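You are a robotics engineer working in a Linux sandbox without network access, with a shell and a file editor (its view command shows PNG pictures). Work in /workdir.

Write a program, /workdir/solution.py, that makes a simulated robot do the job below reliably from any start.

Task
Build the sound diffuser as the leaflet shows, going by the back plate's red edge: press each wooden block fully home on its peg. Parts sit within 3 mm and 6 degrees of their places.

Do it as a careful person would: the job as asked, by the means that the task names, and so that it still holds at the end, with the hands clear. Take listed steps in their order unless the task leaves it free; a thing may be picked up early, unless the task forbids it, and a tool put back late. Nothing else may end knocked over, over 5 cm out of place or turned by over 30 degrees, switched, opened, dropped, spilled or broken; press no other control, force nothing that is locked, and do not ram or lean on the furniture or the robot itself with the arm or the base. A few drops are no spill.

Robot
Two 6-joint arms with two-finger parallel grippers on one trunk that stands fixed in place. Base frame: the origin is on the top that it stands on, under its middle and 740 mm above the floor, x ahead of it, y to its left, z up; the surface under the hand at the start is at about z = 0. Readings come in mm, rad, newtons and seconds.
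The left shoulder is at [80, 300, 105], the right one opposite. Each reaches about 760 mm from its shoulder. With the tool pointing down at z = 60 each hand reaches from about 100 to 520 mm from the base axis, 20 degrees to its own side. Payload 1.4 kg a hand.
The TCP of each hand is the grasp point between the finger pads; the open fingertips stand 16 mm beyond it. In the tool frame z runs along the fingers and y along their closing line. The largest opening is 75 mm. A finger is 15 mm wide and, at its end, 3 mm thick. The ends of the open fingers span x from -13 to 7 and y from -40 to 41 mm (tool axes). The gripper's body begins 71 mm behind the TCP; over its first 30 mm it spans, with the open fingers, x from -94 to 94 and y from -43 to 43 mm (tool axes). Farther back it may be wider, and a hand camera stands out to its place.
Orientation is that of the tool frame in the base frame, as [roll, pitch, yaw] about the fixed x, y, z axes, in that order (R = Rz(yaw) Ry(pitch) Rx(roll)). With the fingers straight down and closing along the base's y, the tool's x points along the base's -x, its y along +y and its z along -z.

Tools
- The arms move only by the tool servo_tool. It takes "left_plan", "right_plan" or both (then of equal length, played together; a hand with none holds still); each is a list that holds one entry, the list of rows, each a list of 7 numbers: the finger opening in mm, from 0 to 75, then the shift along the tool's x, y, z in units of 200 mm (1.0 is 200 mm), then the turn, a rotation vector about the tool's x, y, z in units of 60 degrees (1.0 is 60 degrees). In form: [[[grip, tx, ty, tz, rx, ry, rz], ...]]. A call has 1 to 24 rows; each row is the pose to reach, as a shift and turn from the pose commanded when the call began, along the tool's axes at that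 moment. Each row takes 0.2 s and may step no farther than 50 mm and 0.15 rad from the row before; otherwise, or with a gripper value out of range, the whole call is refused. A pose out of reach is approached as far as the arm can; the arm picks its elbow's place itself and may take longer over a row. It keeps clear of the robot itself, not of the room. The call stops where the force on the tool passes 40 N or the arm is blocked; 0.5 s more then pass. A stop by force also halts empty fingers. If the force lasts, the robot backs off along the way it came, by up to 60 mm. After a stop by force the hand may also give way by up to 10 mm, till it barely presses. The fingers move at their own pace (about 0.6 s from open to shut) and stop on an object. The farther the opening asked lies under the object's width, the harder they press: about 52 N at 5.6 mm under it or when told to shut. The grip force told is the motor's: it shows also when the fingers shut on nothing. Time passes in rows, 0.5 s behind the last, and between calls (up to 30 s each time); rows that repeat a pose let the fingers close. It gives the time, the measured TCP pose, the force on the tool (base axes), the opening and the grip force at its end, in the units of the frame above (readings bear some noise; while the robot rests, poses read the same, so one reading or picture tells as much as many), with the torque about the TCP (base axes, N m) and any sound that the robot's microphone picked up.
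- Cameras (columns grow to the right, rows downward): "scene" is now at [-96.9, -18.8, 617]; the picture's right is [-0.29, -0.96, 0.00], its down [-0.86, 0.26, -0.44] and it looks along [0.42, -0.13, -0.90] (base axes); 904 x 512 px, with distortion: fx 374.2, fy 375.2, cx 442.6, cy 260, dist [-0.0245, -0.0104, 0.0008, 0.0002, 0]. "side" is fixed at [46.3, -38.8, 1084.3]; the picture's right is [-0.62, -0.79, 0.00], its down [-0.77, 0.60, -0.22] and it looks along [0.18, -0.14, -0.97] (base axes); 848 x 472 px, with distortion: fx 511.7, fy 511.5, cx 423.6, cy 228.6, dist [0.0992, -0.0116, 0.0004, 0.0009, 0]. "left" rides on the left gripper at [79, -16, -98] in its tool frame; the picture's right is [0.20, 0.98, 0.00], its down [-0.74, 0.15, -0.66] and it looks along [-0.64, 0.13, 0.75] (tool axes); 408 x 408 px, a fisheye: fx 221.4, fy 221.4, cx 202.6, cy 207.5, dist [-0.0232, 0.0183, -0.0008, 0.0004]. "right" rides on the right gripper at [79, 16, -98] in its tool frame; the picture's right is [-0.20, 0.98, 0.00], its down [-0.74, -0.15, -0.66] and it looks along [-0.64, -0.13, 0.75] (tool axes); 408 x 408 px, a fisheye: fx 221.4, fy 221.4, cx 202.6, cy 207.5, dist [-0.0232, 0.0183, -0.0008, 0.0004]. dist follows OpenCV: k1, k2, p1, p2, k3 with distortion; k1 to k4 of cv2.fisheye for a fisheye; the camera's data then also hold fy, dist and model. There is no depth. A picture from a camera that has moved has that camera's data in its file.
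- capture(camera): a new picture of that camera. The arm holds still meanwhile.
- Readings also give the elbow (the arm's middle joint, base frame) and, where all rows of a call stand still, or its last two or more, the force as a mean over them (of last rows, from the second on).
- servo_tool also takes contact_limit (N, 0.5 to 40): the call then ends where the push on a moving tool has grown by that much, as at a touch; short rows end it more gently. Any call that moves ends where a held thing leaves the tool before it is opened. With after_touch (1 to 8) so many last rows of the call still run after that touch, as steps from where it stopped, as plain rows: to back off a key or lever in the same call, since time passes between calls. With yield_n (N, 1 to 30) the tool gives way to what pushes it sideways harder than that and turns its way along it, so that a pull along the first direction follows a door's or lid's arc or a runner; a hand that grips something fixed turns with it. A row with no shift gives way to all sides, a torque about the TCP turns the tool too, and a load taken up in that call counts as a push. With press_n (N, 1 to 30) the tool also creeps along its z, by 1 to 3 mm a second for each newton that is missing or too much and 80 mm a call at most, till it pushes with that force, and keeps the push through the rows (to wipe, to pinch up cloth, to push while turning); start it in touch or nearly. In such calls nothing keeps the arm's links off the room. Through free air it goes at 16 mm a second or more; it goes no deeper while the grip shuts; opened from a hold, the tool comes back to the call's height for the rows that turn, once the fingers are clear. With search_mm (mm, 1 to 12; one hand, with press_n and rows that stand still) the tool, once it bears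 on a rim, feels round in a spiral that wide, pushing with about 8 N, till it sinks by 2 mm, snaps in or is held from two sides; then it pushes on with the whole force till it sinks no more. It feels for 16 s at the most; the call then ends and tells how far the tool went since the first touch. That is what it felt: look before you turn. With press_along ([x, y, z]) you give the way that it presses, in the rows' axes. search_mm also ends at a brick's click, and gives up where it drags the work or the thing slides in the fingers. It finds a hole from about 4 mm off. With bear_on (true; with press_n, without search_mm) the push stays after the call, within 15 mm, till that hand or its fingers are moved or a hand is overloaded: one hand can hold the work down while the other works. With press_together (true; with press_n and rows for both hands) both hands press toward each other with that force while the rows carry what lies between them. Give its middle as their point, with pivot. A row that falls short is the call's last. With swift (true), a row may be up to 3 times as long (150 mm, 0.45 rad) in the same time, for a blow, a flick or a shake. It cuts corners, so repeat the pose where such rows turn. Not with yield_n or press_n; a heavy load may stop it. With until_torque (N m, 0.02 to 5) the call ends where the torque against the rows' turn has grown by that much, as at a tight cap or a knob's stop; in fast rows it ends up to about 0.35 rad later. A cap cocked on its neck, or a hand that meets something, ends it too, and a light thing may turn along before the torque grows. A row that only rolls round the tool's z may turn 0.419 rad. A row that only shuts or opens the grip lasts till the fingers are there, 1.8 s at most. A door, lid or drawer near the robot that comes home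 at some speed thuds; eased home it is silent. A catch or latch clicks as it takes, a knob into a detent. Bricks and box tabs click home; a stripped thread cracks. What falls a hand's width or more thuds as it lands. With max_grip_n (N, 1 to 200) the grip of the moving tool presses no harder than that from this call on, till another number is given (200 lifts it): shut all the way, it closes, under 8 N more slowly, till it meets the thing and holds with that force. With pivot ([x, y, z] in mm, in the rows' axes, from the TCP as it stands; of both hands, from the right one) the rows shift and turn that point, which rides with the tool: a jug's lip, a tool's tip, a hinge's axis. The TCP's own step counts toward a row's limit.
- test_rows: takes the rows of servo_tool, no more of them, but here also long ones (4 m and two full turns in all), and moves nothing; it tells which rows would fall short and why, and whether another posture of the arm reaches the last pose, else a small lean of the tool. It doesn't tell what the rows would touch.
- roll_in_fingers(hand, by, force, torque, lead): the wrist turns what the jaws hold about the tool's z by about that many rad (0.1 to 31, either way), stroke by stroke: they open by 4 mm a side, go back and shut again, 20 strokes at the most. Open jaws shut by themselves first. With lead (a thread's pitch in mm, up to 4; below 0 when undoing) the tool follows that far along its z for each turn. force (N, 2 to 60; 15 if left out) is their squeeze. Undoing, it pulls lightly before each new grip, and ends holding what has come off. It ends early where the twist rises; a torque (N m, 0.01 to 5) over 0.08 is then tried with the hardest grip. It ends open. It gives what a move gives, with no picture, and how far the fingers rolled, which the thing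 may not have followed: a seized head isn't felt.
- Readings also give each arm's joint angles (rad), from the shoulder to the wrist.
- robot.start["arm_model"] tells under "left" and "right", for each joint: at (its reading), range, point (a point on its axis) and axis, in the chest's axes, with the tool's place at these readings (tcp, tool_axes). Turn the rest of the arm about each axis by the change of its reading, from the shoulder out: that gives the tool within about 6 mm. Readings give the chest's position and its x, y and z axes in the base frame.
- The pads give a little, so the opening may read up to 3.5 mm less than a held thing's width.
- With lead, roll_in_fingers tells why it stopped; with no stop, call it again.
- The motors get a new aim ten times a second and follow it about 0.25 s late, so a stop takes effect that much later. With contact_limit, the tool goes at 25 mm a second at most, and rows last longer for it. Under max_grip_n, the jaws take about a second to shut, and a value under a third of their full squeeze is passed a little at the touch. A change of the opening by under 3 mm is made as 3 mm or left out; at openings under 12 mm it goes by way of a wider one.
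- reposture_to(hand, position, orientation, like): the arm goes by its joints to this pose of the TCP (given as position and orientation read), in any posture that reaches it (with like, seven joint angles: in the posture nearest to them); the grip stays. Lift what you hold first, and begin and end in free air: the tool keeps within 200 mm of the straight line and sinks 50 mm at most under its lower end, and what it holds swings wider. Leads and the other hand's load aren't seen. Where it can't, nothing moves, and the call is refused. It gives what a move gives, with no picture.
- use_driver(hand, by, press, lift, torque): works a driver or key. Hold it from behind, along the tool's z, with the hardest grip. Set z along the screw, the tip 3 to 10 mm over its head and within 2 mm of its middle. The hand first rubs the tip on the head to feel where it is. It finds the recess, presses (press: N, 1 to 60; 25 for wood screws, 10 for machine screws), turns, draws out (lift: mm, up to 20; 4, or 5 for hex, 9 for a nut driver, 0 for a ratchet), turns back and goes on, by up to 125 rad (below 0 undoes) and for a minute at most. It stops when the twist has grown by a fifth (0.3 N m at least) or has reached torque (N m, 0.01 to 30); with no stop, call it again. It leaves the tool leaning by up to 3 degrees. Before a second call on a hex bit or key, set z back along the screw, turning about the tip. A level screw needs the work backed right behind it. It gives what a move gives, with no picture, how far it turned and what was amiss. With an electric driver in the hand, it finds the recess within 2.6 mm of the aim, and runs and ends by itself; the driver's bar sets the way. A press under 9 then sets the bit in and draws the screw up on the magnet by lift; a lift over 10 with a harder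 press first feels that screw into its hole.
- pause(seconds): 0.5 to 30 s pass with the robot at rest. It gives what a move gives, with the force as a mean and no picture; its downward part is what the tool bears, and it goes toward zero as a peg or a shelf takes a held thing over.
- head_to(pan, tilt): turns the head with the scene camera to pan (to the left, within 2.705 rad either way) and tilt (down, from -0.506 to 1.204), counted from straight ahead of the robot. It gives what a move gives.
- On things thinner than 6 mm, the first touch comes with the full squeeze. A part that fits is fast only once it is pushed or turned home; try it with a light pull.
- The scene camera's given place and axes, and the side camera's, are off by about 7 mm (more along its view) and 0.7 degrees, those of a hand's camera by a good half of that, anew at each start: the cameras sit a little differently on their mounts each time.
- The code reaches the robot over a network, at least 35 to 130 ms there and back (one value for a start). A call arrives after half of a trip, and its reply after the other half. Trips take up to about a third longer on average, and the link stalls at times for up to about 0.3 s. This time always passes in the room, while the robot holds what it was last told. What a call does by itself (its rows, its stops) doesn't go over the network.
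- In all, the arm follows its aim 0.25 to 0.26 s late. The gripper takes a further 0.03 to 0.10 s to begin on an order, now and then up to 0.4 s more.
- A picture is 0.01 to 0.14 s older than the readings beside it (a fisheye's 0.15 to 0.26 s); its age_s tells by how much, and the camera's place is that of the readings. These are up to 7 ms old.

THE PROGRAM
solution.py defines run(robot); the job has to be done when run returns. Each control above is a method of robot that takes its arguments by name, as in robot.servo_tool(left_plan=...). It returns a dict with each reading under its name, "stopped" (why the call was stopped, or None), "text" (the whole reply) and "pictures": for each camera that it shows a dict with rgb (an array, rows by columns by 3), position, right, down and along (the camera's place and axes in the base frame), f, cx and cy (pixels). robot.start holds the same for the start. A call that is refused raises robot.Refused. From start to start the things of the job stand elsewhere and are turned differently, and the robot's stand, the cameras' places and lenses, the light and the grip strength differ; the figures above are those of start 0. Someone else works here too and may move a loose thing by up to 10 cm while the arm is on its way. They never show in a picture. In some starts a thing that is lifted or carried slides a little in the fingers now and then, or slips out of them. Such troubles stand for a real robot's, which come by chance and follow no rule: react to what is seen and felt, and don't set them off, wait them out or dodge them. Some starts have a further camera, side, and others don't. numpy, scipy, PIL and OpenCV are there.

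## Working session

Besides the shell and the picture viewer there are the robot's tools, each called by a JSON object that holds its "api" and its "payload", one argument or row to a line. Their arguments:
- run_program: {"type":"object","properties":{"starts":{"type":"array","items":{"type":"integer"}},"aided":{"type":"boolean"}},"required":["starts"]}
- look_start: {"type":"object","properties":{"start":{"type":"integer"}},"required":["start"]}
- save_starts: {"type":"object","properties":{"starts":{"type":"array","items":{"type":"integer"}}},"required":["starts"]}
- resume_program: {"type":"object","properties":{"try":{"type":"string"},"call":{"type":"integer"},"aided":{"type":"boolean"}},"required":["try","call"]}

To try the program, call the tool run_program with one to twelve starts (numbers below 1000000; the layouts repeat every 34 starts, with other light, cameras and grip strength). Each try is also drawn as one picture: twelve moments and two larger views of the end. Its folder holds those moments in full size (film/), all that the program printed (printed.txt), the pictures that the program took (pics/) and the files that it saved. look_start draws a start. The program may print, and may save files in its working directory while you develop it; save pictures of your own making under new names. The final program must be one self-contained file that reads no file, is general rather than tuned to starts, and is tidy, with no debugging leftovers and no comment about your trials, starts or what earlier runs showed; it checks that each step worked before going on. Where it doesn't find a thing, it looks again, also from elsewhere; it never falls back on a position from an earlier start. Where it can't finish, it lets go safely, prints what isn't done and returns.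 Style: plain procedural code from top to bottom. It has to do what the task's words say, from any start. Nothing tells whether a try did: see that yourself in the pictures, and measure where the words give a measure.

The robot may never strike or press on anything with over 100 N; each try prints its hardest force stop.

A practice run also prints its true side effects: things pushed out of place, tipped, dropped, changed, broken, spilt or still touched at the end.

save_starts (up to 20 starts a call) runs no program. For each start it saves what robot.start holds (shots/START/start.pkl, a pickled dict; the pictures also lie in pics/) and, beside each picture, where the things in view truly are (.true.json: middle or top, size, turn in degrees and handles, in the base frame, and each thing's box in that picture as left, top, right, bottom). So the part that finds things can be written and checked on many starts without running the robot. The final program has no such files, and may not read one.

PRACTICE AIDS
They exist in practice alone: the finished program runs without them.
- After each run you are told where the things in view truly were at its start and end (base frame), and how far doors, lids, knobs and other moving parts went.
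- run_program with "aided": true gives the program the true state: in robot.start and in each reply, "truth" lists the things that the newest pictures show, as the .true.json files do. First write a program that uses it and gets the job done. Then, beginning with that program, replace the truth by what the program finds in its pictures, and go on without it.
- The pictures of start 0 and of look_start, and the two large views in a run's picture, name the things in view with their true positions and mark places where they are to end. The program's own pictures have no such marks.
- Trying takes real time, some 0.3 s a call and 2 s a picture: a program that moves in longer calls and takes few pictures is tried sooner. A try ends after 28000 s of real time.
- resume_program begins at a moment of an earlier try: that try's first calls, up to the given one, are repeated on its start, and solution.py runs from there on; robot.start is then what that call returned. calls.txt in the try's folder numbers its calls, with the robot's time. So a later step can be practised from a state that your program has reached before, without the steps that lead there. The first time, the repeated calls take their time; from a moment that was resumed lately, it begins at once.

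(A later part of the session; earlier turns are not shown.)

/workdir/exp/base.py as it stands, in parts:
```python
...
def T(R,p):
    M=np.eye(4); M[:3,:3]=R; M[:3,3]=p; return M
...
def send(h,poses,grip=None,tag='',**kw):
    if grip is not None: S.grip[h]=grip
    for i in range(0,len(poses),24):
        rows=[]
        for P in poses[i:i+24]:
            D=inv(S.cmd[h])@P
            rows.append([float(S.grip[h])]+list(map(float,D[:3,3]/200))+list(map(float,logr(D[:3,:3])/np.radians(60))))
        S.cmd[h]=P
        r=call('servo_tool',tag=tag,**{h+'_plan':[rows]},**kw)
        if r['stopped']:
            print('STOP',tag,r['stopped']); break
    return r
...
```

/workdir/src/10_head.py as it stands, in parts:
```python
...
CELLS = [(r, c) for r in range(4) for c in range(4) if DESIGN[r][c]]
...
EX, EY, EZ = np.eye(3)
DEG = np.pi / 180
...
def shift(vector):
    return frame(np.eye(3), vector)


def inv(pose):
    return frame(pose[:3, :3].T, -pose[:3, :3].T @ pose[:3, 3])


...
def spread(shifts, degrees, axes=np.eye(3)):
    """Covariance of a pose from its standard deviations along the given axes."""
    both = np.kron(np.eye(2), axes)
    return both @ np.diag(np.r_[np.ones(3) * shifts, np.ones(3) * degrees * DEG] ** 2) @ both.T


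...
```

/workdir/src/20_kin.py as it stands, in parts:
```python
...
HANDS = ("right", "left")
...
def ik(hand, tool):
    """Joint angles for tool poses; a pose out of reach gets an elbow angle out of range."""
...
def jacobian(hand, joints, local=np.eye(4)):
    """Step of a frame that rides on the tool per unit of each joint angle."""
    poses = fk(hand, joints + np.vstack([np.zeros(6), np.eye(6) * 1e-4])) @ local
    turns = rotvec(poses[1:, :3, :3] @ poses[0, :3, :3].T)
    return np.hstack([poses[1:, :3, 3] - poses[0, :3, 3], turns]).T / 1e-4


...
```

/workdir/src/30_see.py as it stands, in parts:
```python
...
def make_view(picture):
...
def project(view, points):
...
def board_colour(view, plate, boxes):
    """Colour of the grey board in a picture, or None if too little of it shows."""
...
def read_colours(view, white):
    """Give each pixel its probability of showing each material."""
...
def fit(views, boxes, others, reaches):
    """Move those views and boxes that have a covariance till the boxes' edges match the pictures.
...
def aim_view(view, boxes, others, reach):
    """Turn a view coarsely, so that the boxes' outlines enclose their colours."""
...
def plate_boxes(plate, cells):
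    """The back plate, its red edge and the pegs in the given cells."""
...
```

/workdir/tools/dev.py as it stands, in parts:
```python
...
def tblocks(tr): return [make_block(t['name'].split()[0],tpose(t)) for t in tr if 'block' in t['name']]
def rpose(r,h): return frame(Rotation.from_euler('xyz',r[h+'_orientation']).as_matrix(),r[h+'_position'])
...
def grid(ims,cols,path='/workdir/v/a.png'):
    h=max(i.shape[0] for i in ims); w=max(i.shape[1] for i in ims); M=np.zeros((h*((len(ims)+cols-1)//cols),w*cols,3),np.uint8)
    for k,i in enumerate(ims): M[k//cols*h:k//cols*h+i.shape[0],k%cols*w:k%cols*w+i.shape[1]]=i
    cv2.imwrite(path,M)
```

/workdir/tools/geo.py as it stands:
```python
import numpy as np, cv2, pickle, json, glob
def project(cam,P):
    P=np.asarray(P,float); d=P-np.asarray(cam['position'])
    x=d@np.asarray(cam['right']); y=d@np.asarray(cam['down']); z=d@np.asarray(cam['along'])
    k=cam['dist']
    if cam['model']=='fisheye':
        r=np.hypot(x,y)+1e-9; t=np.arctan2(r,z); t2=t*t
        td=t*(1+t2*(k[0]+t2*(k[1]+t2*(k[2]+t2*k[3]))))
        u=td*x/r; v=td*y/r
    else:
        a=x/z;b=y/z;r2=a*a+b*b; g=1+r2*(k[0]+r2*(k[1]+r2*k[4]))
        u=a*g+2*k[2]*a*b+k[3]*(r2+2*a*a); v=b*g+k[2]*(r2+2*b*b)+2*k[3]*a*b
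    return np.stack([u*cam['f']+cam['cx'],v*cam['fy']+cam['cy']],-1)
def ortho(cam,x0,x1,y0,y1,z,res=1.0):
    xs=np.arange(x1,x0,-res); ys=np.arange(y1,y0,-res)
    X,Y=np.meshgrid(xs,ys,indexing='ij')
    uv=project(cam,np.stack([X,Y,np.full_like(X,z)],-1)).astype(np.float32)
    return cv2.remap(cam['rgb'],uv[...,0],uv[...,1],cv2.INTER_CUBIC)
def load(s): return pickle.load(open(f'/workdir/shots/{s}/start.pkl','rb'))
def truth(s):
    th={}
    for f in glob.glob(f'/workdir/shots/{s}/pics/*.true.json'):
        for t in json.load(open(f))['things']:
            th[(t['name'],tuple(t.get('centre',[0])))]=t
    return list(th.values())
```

```bash
cd /workdir && cat > tools/hys.py <<'E'
exec(open('tools/dev.py').read())
L=pickle.load(open('runs/005_start0/log.pkl','rb'))
plate=shift([295,-160,0]); PB=plate_boxes(plate,CELLS); TB=tblocks(truth(0))
MASK=np.array([[0,330],[70,290],[140,183],[155,183],[165,300],[262,300],[258,165],[275,165],[370,265],[408,330],[408,408],[0,408]])
def jq(r,h):
    q=np.array(r[h+'_joint angles'])[[0,1,3,4,5,6]]; q[4]=np.pi/2-q[4]; return q
out=[]; white=None; last=None; prev=None
for i,e in enumerate(L):
    if 'left_position' in e: last=e
    if e['call']=='capture' and e['tag'].startswith('hys'):
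        v=make_view(e['pictures']['right']); cv2.fillPoly(v['usable'],[MASK],0); given=v['pose'].copy()
        if prev is not None: v['pose']=given@prev
        w=board_colour(v,plate,PB+TB); white=w if w is not None else white
        read_colours(v,white); v['cov']=spread(7,2.5)
        aim_view(v,PB+TB,[],6); fit([v],PB+TB,[],(5,3,2,1.5))
        prev=inv(given)@v['pose']
        P=rpose(last,'right'); mount=inv(P)@given
        out.append((e['tag'],ik('right',e['cmd']['right']),ik('right',P),v['pose'],mount,np.mean([b['support'] for b in PB if b['shown']>1])))
pickle.dump(out,open('/tmp/hys.pkl','wb'))
E
python tools/hys.py; python - <<'E'
exec(open('tools/dev.py').read())
out=pickle.load(open('/tmp/hys.pkl','rb'))
mount=out[0][4]
q0=out[4][1]
np.set_printoptions(precision=1,formatter={'float':lambda x:'%5.1f'%x})
for tag,qc,qr,cam,m,s in out:
    qt=ik('right',cam@inv(mount)); j=int(tag[3])
    print(tag,'cmd %4.1f'%((qc-q0)[j]/DEG),'read-cmd',(qr-qc)/DEG,'true-read',(qt-qr)/DEG,'%.2f'%s)
E
```

```text
hys0 cmd  2.0 read-cmd [ -0.1  -0.6  -0.6   0.7  -0.8   0.6] true-read [  0.2  -1.7   2.0  -1.7   0.0  -0.7] 0.90
hys0 cmd  1.5 read-cmd [  0.1  -0.5  -0.5   0.6  -0.5   0.3] true-read [  0.6  -1.7   2.0  -1.7  -0.0  -0.5] 0.91
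hys0 cmd  1.0 read-cmd [  0.5  -0.5  -0.5   0.6  -0.5   0.4] true-read [  0.7  -1.7   2.0  -1.7   0.0  -0.6] 0.90
hys0 cmd  0.5 read-cmd [  0.5  -0.5  -0.6   0.6  -0.5   0.4] true-read [  0.8  -1.7   2.0  -1.7   0.0  -0.6] 0.89
hys0 cmd  0.0 read-cmd [  0.4  -0.4  -0.5   0.6  -0.5   0.4] true-read [  0.6  -1.7   2.0  -1.7   0.1  -0.7] 0.90
hys0 cmd -0.5 read-cmd [  0.5  -0.5  -0.4   0.5  -0.5   0.4] true-read [  0.6  -1.7   2.0  -1.6   0.1  -0.6] 0.90
hys0 cmd -1.0 read-cmd [  0.5  -0.5  -0.5   0.6  -0.5   0.4] true-read [  0.6  -1.7   2.0  -1.7   0.1  -0.7] 0.90
hys0 cmd -2.0 read-cmd [  0.5  -0.5  -0.4   0.4  -0.6   0.3] true-read [  0.6  -1.7   2.0  -1.6   0.1  -0.6] 0.92
hys0 cmd -1.5 read-cmd [  0.1  -0.4  -0.5   0.5  -0.5   0.3] true-read [  0.4  -1.7   2.0  -1.7  -0.0  -0.6] 0.92
hys0 cmd -1.0 read-cmd [ -0.2  -0.4  -0.4   0.5  -0.5   0.3] true-read [  0.3  -1.7   2.0  -1.7   0.0  -0.6] 0.91
hys0 cmd -0.5 read-cmd [ -0.2  -0.5  -0.3   0.4  -0.5   0.3] true-read [  0.3  -1.7   1.9  -1.6   0.1  -0.6] 0.92
hys0 cmd  0.0 read-cmd [ -0.2  -0.5  -0.4   0.4  -0.5   0.3] true-read [  0.3  -1.7   2.0  -1.6   0.1  -0.6] 0.91
hys0 cmd  0.5 read-cmd [ -0.2  -0.5  -0.3   0.4  -0.5   0.3] true-read [  0.3  -1.7   1.9  -1.6   0.0  -0.6] 0.90
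hys0 cmd  1.0 read-cmd [ -0.2  -0.5  -0.4   0.5  -0.5   0.4] true-read [  0.3  -1.7   2.0  -1.7   0.1  -0.7] 0.91
hys0 cmd  0.0 read-cmd [  0.5  -0.5  -0.3   0.4  -0.5   0.3] true-read [  0.6  -1.7   2.0  -1.7   0.0  -0.6] 0.91
hys1 cmd  4.0 read-cmd [  0.3  -0.4  -0.4   0.5  -0.6   0.3] true-read [  0.6  -1.8   2.1  -1.8   0.2  -0.7] 0.90
hys1 cmd  3.0 read-cmd [  0.2   0.5  -0.4   0.4  -0.4   0.3] true-read [  0.5  -1.6   2.0  -1.7   0.1  -0.6] 0.89
hys1 cmd  2.0 read-cmd [  0.3   1.0  -0.3   0.4  -0.5   0.4] true-read [  0.4  -1.5   1.9  -1.7   0.2  -0.7] 0.90
hys1 cmd  1.0 read-cmd [  0.1   1.3  -0.3   0.5  -0.4   0.2] true-read [  0.6  -1.5   2.0  -1.7   0.0  -0.5] 0.89
hys1 cmd  0.0 read-cmd [  0.2   1.3  -0.4   0.5  -0.4   0.3] true-read [  0.6  -1.7   2.1  -1.8  -0.0  -0.6] 0.89
hys1 cmd -1.0 read-cmd [  0.2   0.8  -0.2   0.4  -0.4   0.3] true-read [  0.5  -1.6   2.0  -1.7   0.1  -0.6] 0.89
hys1 cmd -2.0 read-cmd [  0.3   0.6  -0.3   0.3  -0.4   0.4] true-read [  0.5  -1.4   2.0  -1.6   0.1  -0.7] 0.89
hys1 cmd -4.0 read-cmd [  0.2   0.5  -0.2   0.3  -0.3   0.3] true-read [  0.6  -1.6   1.9  -1.6  -0.0  -0.6] 0.91
hys1 cmd -3.0 read-cmd [  0.2  -0.4  -0.2   0.4  -0.4   0.3] true-read [  0.6  -1.7   2.0  -1.6   0.0  -0.6] 0.91
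hys1 cmd -2.0 read-cmd [  0.1  -1.1  -0.1   0.3  -0.3   0.2] true-read [  0.6  -1.7   1.9  -1.6  -0.0  -0.5] 0.90
hys1 cmd -1.0 read-cmd [  0.2  -0.8  -0.2   0.4  -0.3   0.2] true-read [  0.6  -1.9   2.0  -1.7   0.1  -0.6] 0.91
hys1 cmd  0.0 read-cmd [  0.3  -0.7  -0.3   0.4  -0.4   0.4] true-read [  0.4  -1.8   2.0  -1.8   0.1  -0.8] 0.89
hys1 cmd  1.0 read-cmd [  0.2  -0.8  -0.2   0.4  -0.3   0.2] true-read [  0.6  -1.7   2.0  -1.7   0.1  -0.6] 0.90
hys1 cmd  2.0 read-cmd [  0.2  -0.6  -0.2   0.4  -0.4   0.2] true-read [  0.5  -1.7   2.0  -1.7   0.1  -0.6] 0.90
hys1 cmd  0.0 read-cmd [  0.3   1.0  -0.2   0.4  -0.4   0.3] true-read [  0.4  -1.4   2.0  -1.7   0.1  -0.7] 0.89
hys2 cmd  4.0 read-cmd [  0.2   0.7  -0.6   0.2  -0.4   0.2] true-read [  0.5  -1.6   1.8  -1.6   0.1  -0.6] 0.89
hys2 cmd  3.0 read-cmd [  0.1   0.7   0.4   0.2  -0.3   0.1] true-read [  0.5  -1.5   1.9  -1.6   0.0  -0.6] 0.88
hys2 cmd  2.0 read-cmd [  0.2   0.7   1.3   0.3  -0.4   0.2] true-read [  0.5  -1.5   2.0  -1.7   0.1  -0.6] 0.89
hys2 cmd  1.0 read-cmd [  0.2   0.6   1.1   0.2  -0.4   0.2] true-read [  0.4  -1.5   2.0  -1.7   0.2  -0.7] 0.91
hys2 cmd  0.0 read-cmd [  0.2   0.6   1.5   0.2  -0.4   0.3] true-read [  0.5  -1.6   2.0  -1.7   0.1  -0.7] 0.89
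hys2 cmd -1.0 read-cmd [  0.1   0.6   1.2   0.2  -0.3   0.2] true-read [  0.6  -1.6   2.0  -1.7   0.0  -0.6] 0.89
hys2 cmd -2.0 read-cmd [  0.2   0.6   1.4   0.2  -0.3   0.3] true-read [  0.5  -1.6   2.0  -1.7   0.1  -0.7] 0.90
hys2 cmd -4.0 read-cmd [  0.2   0.6   1.3   0.2  -0.3   0.2] true-read [  0.6  -1.6   2.0  -1.6   0.1  -0.7] 0.91
hys2 cmd -3.0 read-cmd [  0.1   0.5   0.3   0.1  -0.2   0.2] true-read [  0.6  -1.5   1.9  -1.6   0.0  -0.7] 0.91
hys2 cmd -2.0 read-cmd [  0.1   0.6  -0.4   0.1  -0.4   0.2] true-read [  0.5  -1.6   1.9  -1.6   0.1  -0.7] 0.91
hys2 cmd -1.0 read-cmd [  0.1   0.6  -0.3   0.1  -0.3   0.2] true-read [  0.6  -1.6   2.0  -1.6   0.1  -0.7] 0.91
hys2 cmd  0.0 read-cmd [  0.1   0.5  -0.3   0.2  -0.4   0.2] true-read [  0.6  -1.6   1.8  -1.7   0.1  -0.7] 0.89
hys2 cmd  1.0 read-cmd [  0.1   0.5  -0.3   0.2  -0.3   0.2] true-read [  0.6  -1.5   1.9  -1.7   0.1  -0.6] 0.90
hys2 cmd  2.0 read-cmd [  0.1   0.6  -0.3   0.3  -0.4   0.1] true-read [  0.5  -1.6   2.0  -1.7   0.1  -0.6] 0.90
hys2 cmd  0.0 read-cmd [  0.2   0.6   1.2   0.2  -0.3   0.2] true-read [  0.5  -1.6   2.2  -1.7   0.1  -0.7] 0.91
hys3 cmd  4.0 read-cmd [  0.1   0.5   1.2  -0.8  -0.3   0.1] true-read [  0.5  -1.5   1.9  -2.3   0.1  -0.6] 0.90
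hys3 cmd  3.0 read-cmd [  0.2   0.6   1.2   0.4  -0.4   0.2] true-read [  0.4  -1.6   2.0  -1.7   0.1  -0.6] 0.91
hys3 cmd  2.0 read-cmd [  0.1   0.6   1.2   0.8  -0.4   0.1] true-read [  0.5  -1.6   1.9  -1.5   0.1  -0.6] 0.90
hys3 cmd  1.0 read-cmd [  0.2   0.6   1.1   0.8  -0.4   0.2] true-read [  0.4  -1.6   1.9  -1.5   0.1  -0.7] 0.91
hys3 cmd  0.0 read-cmd [  0.3   0.5   1.1   0.9  -0.4   0.2] true-read [  0.4  -1.6   2.0  -1.5   0.2  -0.7] 0.91
hys3 cmd -1.0 read-cmd [  0.2   0.6   1.1   0.9  -0.4   0.1] true-read [  0.5  -1.6   2.0  -1.6   0.1  -0.6] 0.89
hys3 cmd -2.0 read-cmd [  0.3   0.5   1.1   0.9  -0.4   0.3] true-read [  0.3  -1.5   1.9  -1.5   0.2  -0.8] 0.89
hys3 cmd -4.0 read-cmd [  0.2   0.5   1.0   0.9  -0.3   0.2] true-read [  0.5  -1.6   2.0  -1.2   0.1  -0.7] 0.89
hys3 cmd -3.0 read-cmd [  0.2   0.5   1.0  -0.3  -0.4   0.2] true-read [  0.4  -1.5   2.0  -1.7   0.2  -0.7] 0.90
hys3 cmd -2.0 read-cmd [  0.0   0.5   1.0  -1.0  -0.2   0.2] true-read [  0.6  -1.5   1.9  -1.7   0.0  -0.7] 0.89
hys3 cmd -1.0 read-cmd [  0.1   0.5   1.0  -0.9  -0.3   0.2] true-read [  0.5  -1.6   2.0  -1.8   0.1  -0.7] 0.91
hys3 cmd  0.0 read-cmd [  0.2   0.5   1.0  -1.0  -0.3   0.2] true-read [  0.4  -1.6   2.0  -1.8   0.1  -0.7] 0.89
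hys3 cmd  1.0 read-cmd [  0.2   0.5   1.0  -1.0  -0.4   0.2] true-read [  0.4  -1.6   2.0  -1.8   0.2  -0.7] 0.90
hys3 cmd  2.0 read-cmd [  0.2   0.4   1.0  -1.0  -0.3   0.1] true-read [  0.4  -1.5   1.9  -1.8   0.1  -0.6] 0.90
hys3 cmd  0.0 read-cmd [  0.1   0.5   1.0   1.0  -0.3   0.1] true-read [  0.5  -1.6   1.9  -1.6   0.1  -0.6] 0.91
hys4 cmd  4.0 read-cmd [  0.2   0.5   0.9   0.9  -1.2   0.3] true-read [  0.4  -1.6   2.0  -1.8  -0.3  -0.8] 0.90
hys4 cmd  3.0 read-cmd [  0.1   0.5   0.9   0.8  -0.1   0.2] true-read [  0.6  -1.6   2.0  -1.7   0.0  -0.6] 0.89
hys4 cmd  2.0 read-cmd [  0.1   0.5   0.8   0.8   0.8   0.1] true-read [  0.6  -1.6   2.0  -1.8   0.1  -0.5] 0.90
hys4 cmd  1.0 read-cmd [  0.1   0.5   0.9   0.6   1.0   0.2] true-read [  0.5  -1.6   2.0  -1.6   0.3  -0.6] 0.90
hys4 cmd  0.0 read-cmd [  0.2   0.5   0.8   0.6   0.7   0.2] true-read [  0.5  -1.7   2.0  -1.7   0.5  -0.7] 0.90
hys4 cmd -1.0 read-cmd [  0.1   0.5   0.8   0.5   0.9   0.2] true-read [  0.5  -1.7   2.0  -1.7   0.4  -0.7] 0.91
hys4 cmd -2.0 read-cmd [  0.2   0.4   0.9   0.4   0.7   0.2] true-read [  0.4  -1.5   1.9  -1.6   0.5  -0.7] 0.89
hys4 cmd -4.0 read-cmd [  0.1   0.4   0.9   0.4   1.0   0.2] true-read [  0.5  -1.6   2.0  -1.6   0.4  -0.7] 0.91
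hys4 cmd -3.0 read-cmd [  0.2   0.4   0.9   0.3  -0.1   0.1] true-read [  0.4  -1.5   1.9  -1.6   0.3  -0.7] 0.90
hys4 cmd -2.0 read-cmd [  0.1   0.3   0.9   0.4  -0.7   0.1] true-read [  0.4  -1.5   1.9  -1.6   0.0  -0.6] 0.90
hys4 cmd -1.0 read-cmd [  0.1   0.4   0.8   0.4  -0.7   0.1] true-read [  0.4  -1.6   2.0  -1.7  -0.2  -0.7] 0.91
hys4 cmd  0.0 read-cmd [  0.1   0.4   0.7   0.5  -0.8   0.1] true-read [  0.5  -1.6   2.0  -1.7  -0.2  -0.6] 0.89
hys4 cmd  1.0 read-cmd [  0.2   0.5   0.7   0.5  -0.8   0.2] true-read [  0.4  -1.6   2.0  -1.7  -0.2  -0.7] 0.90
hys4 cmd  2.0 read-cmd [  0.2   0.3   0.9   0.4  -0.9   0.2] true-read [  0.4  -1.6   1.9  -1.7  -0.2  -0.7] 0.89
hys4 cmd  0.0 read-cmd [  0.1   0.3   0.8   0.4   0.8   0.1] true-read [  0.5  -1.6   2.0  -1.7   0.2  -0.7] 0.89
hys5 cmd  4.0 read-cmd [  0.1   0.4   0.8   0.4   0.7  -0.6] true-read [  0.5  -1.6   2.0  -1.7   0.2  -1.3] 0.90
hys5 cmd  3.0 read-cmd [  0.2   0.4   0.7   0.4   0.6   0.5] true-read [  0.4  -1.6   2.1  -1.7   0.2  -0.5] 0.90
hys5 cmd  2.0 read-cmd [  0.1   0.4   0.8   0.4   0.6   0.7] true-read [  0.5  -1.6   2.0  -1.7   0.2  -0.4] 0.91
hys5 cmd  1.0 read-cmd [  0.2   0.4   0.8   0.4   0.6   0.8] true-read [  0.5  -1.6   2.0  -1.7   0.2  -0.4] 0.90
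hys5 cmd  0.0 read-cmd [  0.1   0.4   0.7   0.4   0.6   0.7] true-read [  0.5  -1.7   2.1  -1.7   0.2  -0.5] 0.90
hys5 cmd -1.0 read-cmd [  0.2   0.4   0.8   0.4   0.6   0.7] true-read [  0.5  -1.6   2.0  -1.7   0.2  -0.4] 0.90
hys5 cmd -2.0 read-cmd [  0.1   0.4   0.7   0.4   0.6   0.7] true-read [  0.5  -1.6   2.0  -1.7   0.2  -0.5] 0.91
hys5 cmd -4.0 read-cmd [  0.2   0.4   0.7   0.4   0.5   0.9] true-read [  0.4  -1.6   2.0  -1.7   0.3  -0.7] 0.90
hys5 cmd -3.0 read-cmd [  0.1   0.4   0.7   0.4   0.6  -0.4] true-read [  0.5  -1.6   2.0  -1.6   0.2  -0.6] 0.90
hys5 cmd -2.0 read-cmd [  0.1   0.4   0.7   0.3   0.6  -0.5] true-read [  0.5  -1.6   2.0  -1.6   0.2  -0.9] 0.91
hys5 cmd -1.0 read-cmd [  0.2   0.4   0.7   0.3   0.4  -0.5] true-read [  0.4  -1.6   2.0  -1.6   0.2  -0.8] 0.91
hys5 cmd  0.0 read-cmd [  0.1   0.4   0.6   0.4   0.5  -0.6] true-read [  0.5  -1.7   2.1  -1.8   0.1  -0.8] 0.91
hys5 cmd  1.0 read-cmd [  0.2   0.4   0.6   0.3   0.3  -0.5] true-read [  0.3  -1.7   2.1  -1.8   0.3  -1.0] 0.90
hys5 cmd  2.0 read-cmd [  0.1   0.4   0.6   0.4   0.3  -0.6] true-read [  0.5  -1.7   2.1  -1.8   0.3  -0.9] 0.90
hys5 cmd  0.0 read-cmd [  0.2   0.4   0.6   0.4   0.3   0.9] true-read [  0.3  -1.7   2.1  -1.8   0.3  -0.6] 0.89
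```

```bash
cd /workdir && python - <<'E'
exec(open('tools/dev.py').read())
X=[];Y=[];Q=[]
for f in ('004','005'):
    L=pickle.load(open(f'runs/{f}_start0/log.pkl','rb'))
    for e in L:
        if e['call']=='servo_tool' and 'right_plan' in e['kw']:
            P=rpose(e,'right'); q=ik('right',P); qc=ik('right',e['cmd']['right'])
            J=jacobian('right',q); J[:3]/=1000
            tau=J.T@np.r_[e['right_contact_force'],e['right_moment']]
            X.append(tau);Y.append((q-qc)/DEG);Q.append(q)
X=np.array(X);Y=np.array(Y);Q=np.array(Q)
print(len(X))
for j in range(6):
    A=np.c_[X[:,j],np.ones(len(X))]; c=np.linalg.lstsq(A,Y[:,j],rcond=None)[0]; r=Y[:,j]-A@c
    print(j,c,'kp',1/(c[0]*DEG),'std',Y[:,j].std(),'res',r.std(),np.abs(r).max())
import matplotlib; matplotlib.use('Agg'); import matplotlib.pyplot as plt
fig,ax=plt.subplots(2,3,figsize=(12,7))
for j in range(6): ax.flat[j].scatter(X[:,j],Y[:,j],c=np.arange(len(X)),s=8)
plt.savefig('v/a.png')
E
```

```text
168
0 [-0.72 -1.46] kp -79.48997865793594 std 2.576519398746435 res 2.5705650235836153 8.224180659285082
1 [-1.19 -0.98] kp -48.02119917675592 std 2.1812965068045065 res 2.1231107141723475 7.320888939383962
2 [1.59 2.23] kp 35.99651933624151 std 3.2173085574145355 res 2.859216935112774 6.260097228231171
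3 [-1.86 -1.98] kp -30.759242693284115 std 3.5117503531890235 res 3.3548512577646648 7.200982490773062
4 [-12.13   3.1 ] kp -4.721844513430531 std 5.546799006658306 res 5.306419673474893 14.066820222835899
5 [ 7.95 -1.31] kp 7.208690461479462 std 2.3531721255659965 res 2.2725772510387765 5.5057390104944375Traceback (most recent call last):
  File "<stdin>", line 16, in <module>
ModuleNotFoundError: No module named 'matplotlib'
```

```bash
cd /workdir && python - <<'E'
exec(open('tools/dev.py').read())
X=[];Y=[];Q=[]
for f in ('005',):
    L=pickle.load(open(f'runs/{f}_start0/log.pkl','rb'))
    for e in L:
        if e['call']=='servo_tool' and 'right_plan' in e['kw']:
            P=rpose(e,'right'); q=ik('right',P); qc=ik('right',e['cmd']['right'])
            J=jacobian('right',q); J[:3]/=1000
            tau=J.T@np.r_[e['right_contact_force'],e['right_moment']]
            X.append(tau);Y.append((q-qc)/DEG);Q.append(q)
X=np.array(X);Y=np.array(Y);Q=np.array(Q)
print(len(X))
for j in range(6):
    A=np.c_[X[:,j],np.ones(len(X))]; c=np.linalg.lstsq(A,Y[:,j],rcond=None)[0]; r=Y[:,j]-A@c
    print(j,c,'kp',1/(c[0]*DEG),'std',Y[:,j].std(),'res',r.std(),np.abs(r).max())
np.set_printoptions(precision=1,formatter={'float':lambda x:'%5.2f'%x})
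for x,y in list(zip(X,Y))[:22]: print(x,y)
E
```

```text
107
0 [0.48 0.12] kp 120.04444818640496 std 0.1860871663669653 res 0.15737762369028177 0.4794932661439034
1 [0.48 0.23] kp 118.6431155769608 std 0.54429854562979 res 0.5066913520312274 1.54217458869687
2 [0.76 0.44] kp 75.58750420138608 std 0.6994806244145553 res 0.4213869447703633 1.0823307022632163
3 [-0.02  0.29] kp -3788.0993266299997 std 0.49115752991902994 res 0.49111769714364256 1.737779389321776
4 [ 1.   -0.16] kp 57.39478833960859 std 0.5921379341891223 res 0.579726180282218 1.43891181887841
5 [1.29 0.18] kp 44.52175836442429 std 0.39499278434547896 res 0.38591587786076115 1.4504778425075757
[ 0.01  0.29  0.76  0.33 -0.15 -0.01] [ 0.40  0.50  0.70 -0.46 -1.48 -0.46]
[-0.17 -0.37 -0.93 -0.38 -0.10 -0.07] [ 0.03  0.75 -0.83  1.22  0.85 -0.92]
[-0.12 -0.15 -0.01  0.29 -0.05  0.02] [-0.27 -0.56 -0.65  0.54  0.75  0.64]
[-0.24 -0.45 -0.56  0.07 -0.18  0.02] [-0.27 -0.53 -0.58  0.52  0.77  0.46]
[-0.13 -0.16 -0.03  0.24 -0.03  0.02] [-0.21 -0.33 -0.64  0.60  0.69  0.52]
[-0.31 -0.33 -0.60 -0.11 -0.20 -0.03] [-0.26 -0.34 -0.58  0.49  0.80  0.46]
[ 0.07 -0.43 -0.79 -0.14  0.05 -0.02] [-0.16 -0.36 -0.49  0.35  0.71  0.52]
[ 0.04 -0.38 -0.62 -0.04  0.06  0.02] [-0.15 -0.31 -0.50  0.31  0.71  0.47]
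[-0.25 -0.28 -0.60 -0.20 -0.13 -0.04] [-0.15 -0.35 -0.41  0.26  0.71  0.47]
[ 0.29  0.53  1.14  0.43  0.14  0.04] [ 0.29  0.52  1.10 -0.89 -0.73 -0.82]
[-0.34  0.89  1.92  1.24 -0.09 -0.20] [-0.34 -0.89  1.68 -1.46  1.04 -1.52]
[ 0.36 -0.93 -1.75 -1.05  0.13  0.09] [ 0.33  1.19 -0.67  0.72 -0.96  1.12]
[-0.51 -0.42 -1.49 -1.17 -0.24 -0.18] [-0.27  1.34 -0.70 -0.70 -1.05  0.88]
[-0.30 -0.45 -1.67 -1.29 -0.17 -0.23] [-0.26  1.14 -0.51 -0.80 -0.76  0.95]
[-0.35 -0.12 -0.96 -0.57 -0.21 -0.08] [ 0.43  0.48 -0.56  0.78 -1.35 -0.47]
[-0.52  0.72  1.71  0.94 -0.15 -0.14] [-0.22 -0.52  1.26 -1.07  1.14 -0.81]
[ 0.28 -0.30 -0.35  0.02  0.13  0.05] [ 0.57 -0.61 -0.56  0.94 -0.95  0.52]
[-0.32 -0.40 -0.51 -0.05 -0.20  0.00] [-0.10 -0.56 -0.56  0.65 -0.80  0.59]
[ 0.11 -0.46 -0.23  0.24  0.06  0.06] [ 0.05 -0.47 -0.54  0.64 -0.50  0.34]
[ 0.04 -0.35 -0.45  0.00  0.03  0.02] [ 0.48 -0.52 -0.49  0.60 -0.54  0.37]
[ 0.13 -0.61 -0.62  0.00  0.07  0.02] [ 0.47 -0.46 -0.55  0.65 -0.51  0.38]
[ 0.21 -0.56 -0.79 -0.17  0.11  0.08] [ 0.45 -0.45 -0.52  0.61 -0.53  0.44]
```

```bash
cd /workdir && python - <<'E'
exec(open('tools/dev.py').read())
L=pickle.load(open('runs/005_start0/log.pkl','rb'))
ims=[]
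for i,e in enumerate(L):
    if e['call']=='capture' and e['tag']=='finger':
        for c,p in e['pictures'].items(): ims.append(np.asarray(p['rgb'])[...,::-1])
out=[]
for i in (0,6,1,7):
    im=cv2.resize(np.clip(255*(ims[i][160:380,40:380]/255.)**0.6,0,255).astype(np.uint8),None,fx=3,fy=3,interpolation=cv2.INTER_CUBIC)
    for x in range(40,380,20):
        cv2.line(im,((x-40)*3+1,0),((x-40)*3+1,8),(0,255,255)); cv2.putText(im,str(x),((x-40)*3-8,20),0,0.35,(0,255,255))
    for y in range(160,380,20):
        cv2.line(im,(0,(y-160)*3+1),(8,(y-160)*3+1),(0,255,255)); cv2.putText(im,str(y),(10,(y-160)*3+5),0,0.35,(0,255,255))
    out.append(im)
grid(out,2)
E
```

```text
(no output)
```

View /workdir/v/a.png

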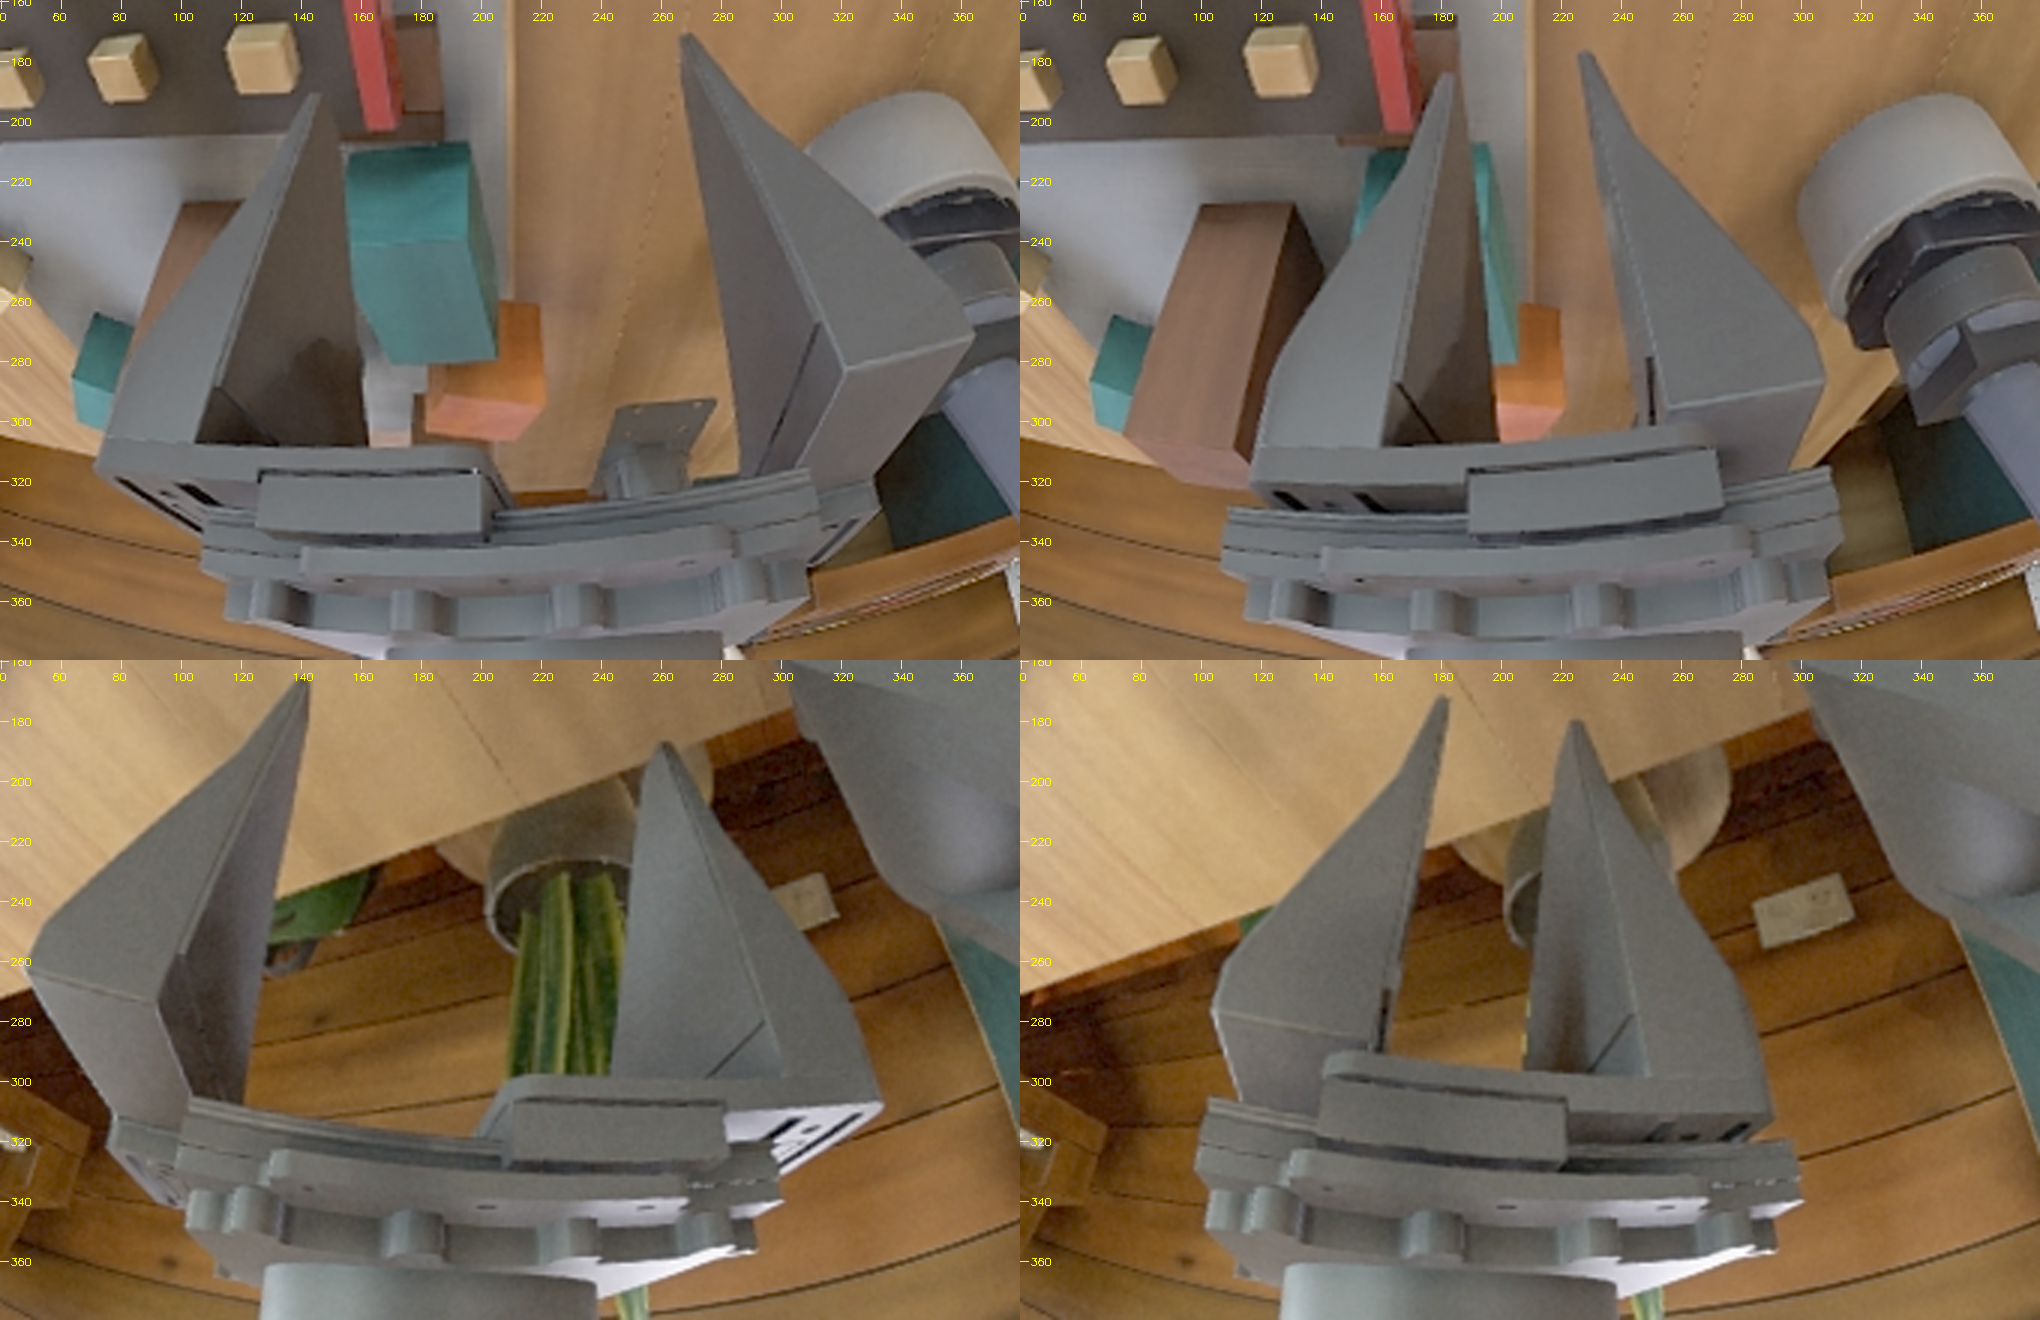

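```bash
cd /workdir && python - <<'E'
exec(open('tools/dev.py').read())
from scipy.optimize import least_squares
L=pickle.load(open('runs/005_start0/log.pkl','rb'))
V={}
for h in HANDS:
    v=make_view(L[0]['pictures'][h]); v['pose']=inv(rpose(L[0],h))@v['pose']; V[h]=v
pts=[('right',1,'tip',(268.5,171),(228,177)),('right',1,'outer',(364,271),(307.5,286)),('right',1,'inner',(322,282),(256,295)),('right',1,'knee',(288,199),(245,206)),('right',1,'shoulder',(358,258),(302,270)),
('right',-1,'tip',(144,191),(181,184)),('right',-1,'outer',(72,315),(117,320)),('right',-1,'inner',(104,307),(160,307)),('right',-1,'rack',(197,337),(274,328)),
('left',-1,'tip',(141,167),(181,172)),('left',-1,'outer',(49,263),(103,277)),('left',-1,'inner',(92,273),(158,286)),('left',-1,'knee',(121,187),(166,196)),('left',1,'tip',(261,187),(225,180)),('left',1,'outer',(334,308),(290,312))]
for h,s,n,a,b in pts:
    f=lambda p: np.r_[project(V[h],p+s*37.5*EY)-a,project(V[h],p+s*12.5*EY)-b]
    r=least_squares(f,[0,0,-20.]); print(h,s,n,r.x,r.fun)
# rays of the back edge in the plane y = +-37.5
for h,s,px in (('right',1,(286,315)),('right',1,(277,240)),('right',-1,(161,305)),('right',-1,(156,245)),('left',-1,(121,305)),('left',-1,(131,235)),('left',1,(244,297)),('left',1,(249,230))):
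    r=least_squares(lambda p:project(V[h],np.array([p[0],s*37.5,p[1]]))-px,[-20,-20.]); print(h,s,r.x)
E
```

```text
right 1 tip [ 4.78  4.35 12.88] [-0.01 -0.06  0.01  0.06]
right 1 outer [  5.2   27.59 -64.07] [ 0.    0.01 -0.   -0.01]
right 1 inner [  5.88   8.28 -64.14] [-0.01 -0.03  0.    0.03]
right 1 knee [-3.03 11.14 -6.36] [ 0.02  0.14 -0.02 -0.13]
right 1 shoulder [  6.41  26.92 -57.89] [-0.22 -0.79  0.16  0.75]
right -1 tip [ 4.92  0.21 13.68] [-0.01 -0.06  0.01  0.06]
right -1 outer [  4.89 -20.49 -71.08] [-0.03  0.25  0.01 -0.23]
right -1 inner [  7.54  -1.37 -66.53] [ 0.03 -0.51  0.01  0.45]
right -1 rack [  7.11  37.51 -78.02] [-0.02 -0.37  0.06  0.35]
left -1 tip [ 6.63 -2.05 16.78] [ 0.08 -0.55 -0.09  0.55]
left -1 outer [  3.42 -26.98 -58.37] [-0.09  0.31  0.06 -0.3 ]
left -1 inner [  8.08  -5.12 -60.45] [-0.09  0.4   0.06 -0.4 ]
left -1 knee [ 6.16 -8.09 -6.58] [-0.16  1.03  0.16 -1.02]
left 1 tip [ 5.82  1.18 18.19] [ 0.01 -0.05 -0.01  0.05]
left 1 outer [  6.7   22.05 -67.96] [ 0.02  0.18 -0.01 -0.16]
right 1 [-35.96 -59.51]
right 1 [-12.62 -26.07]
right -1 [-48.73 -39.53]
right -1 [-27.45  -4.72]
left -1 [-37.31 -52.74]
left -1 [-17.37 -17.82]
left 1 [-45.31 -34.92]
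left 1 [-21.61   4.42]
```

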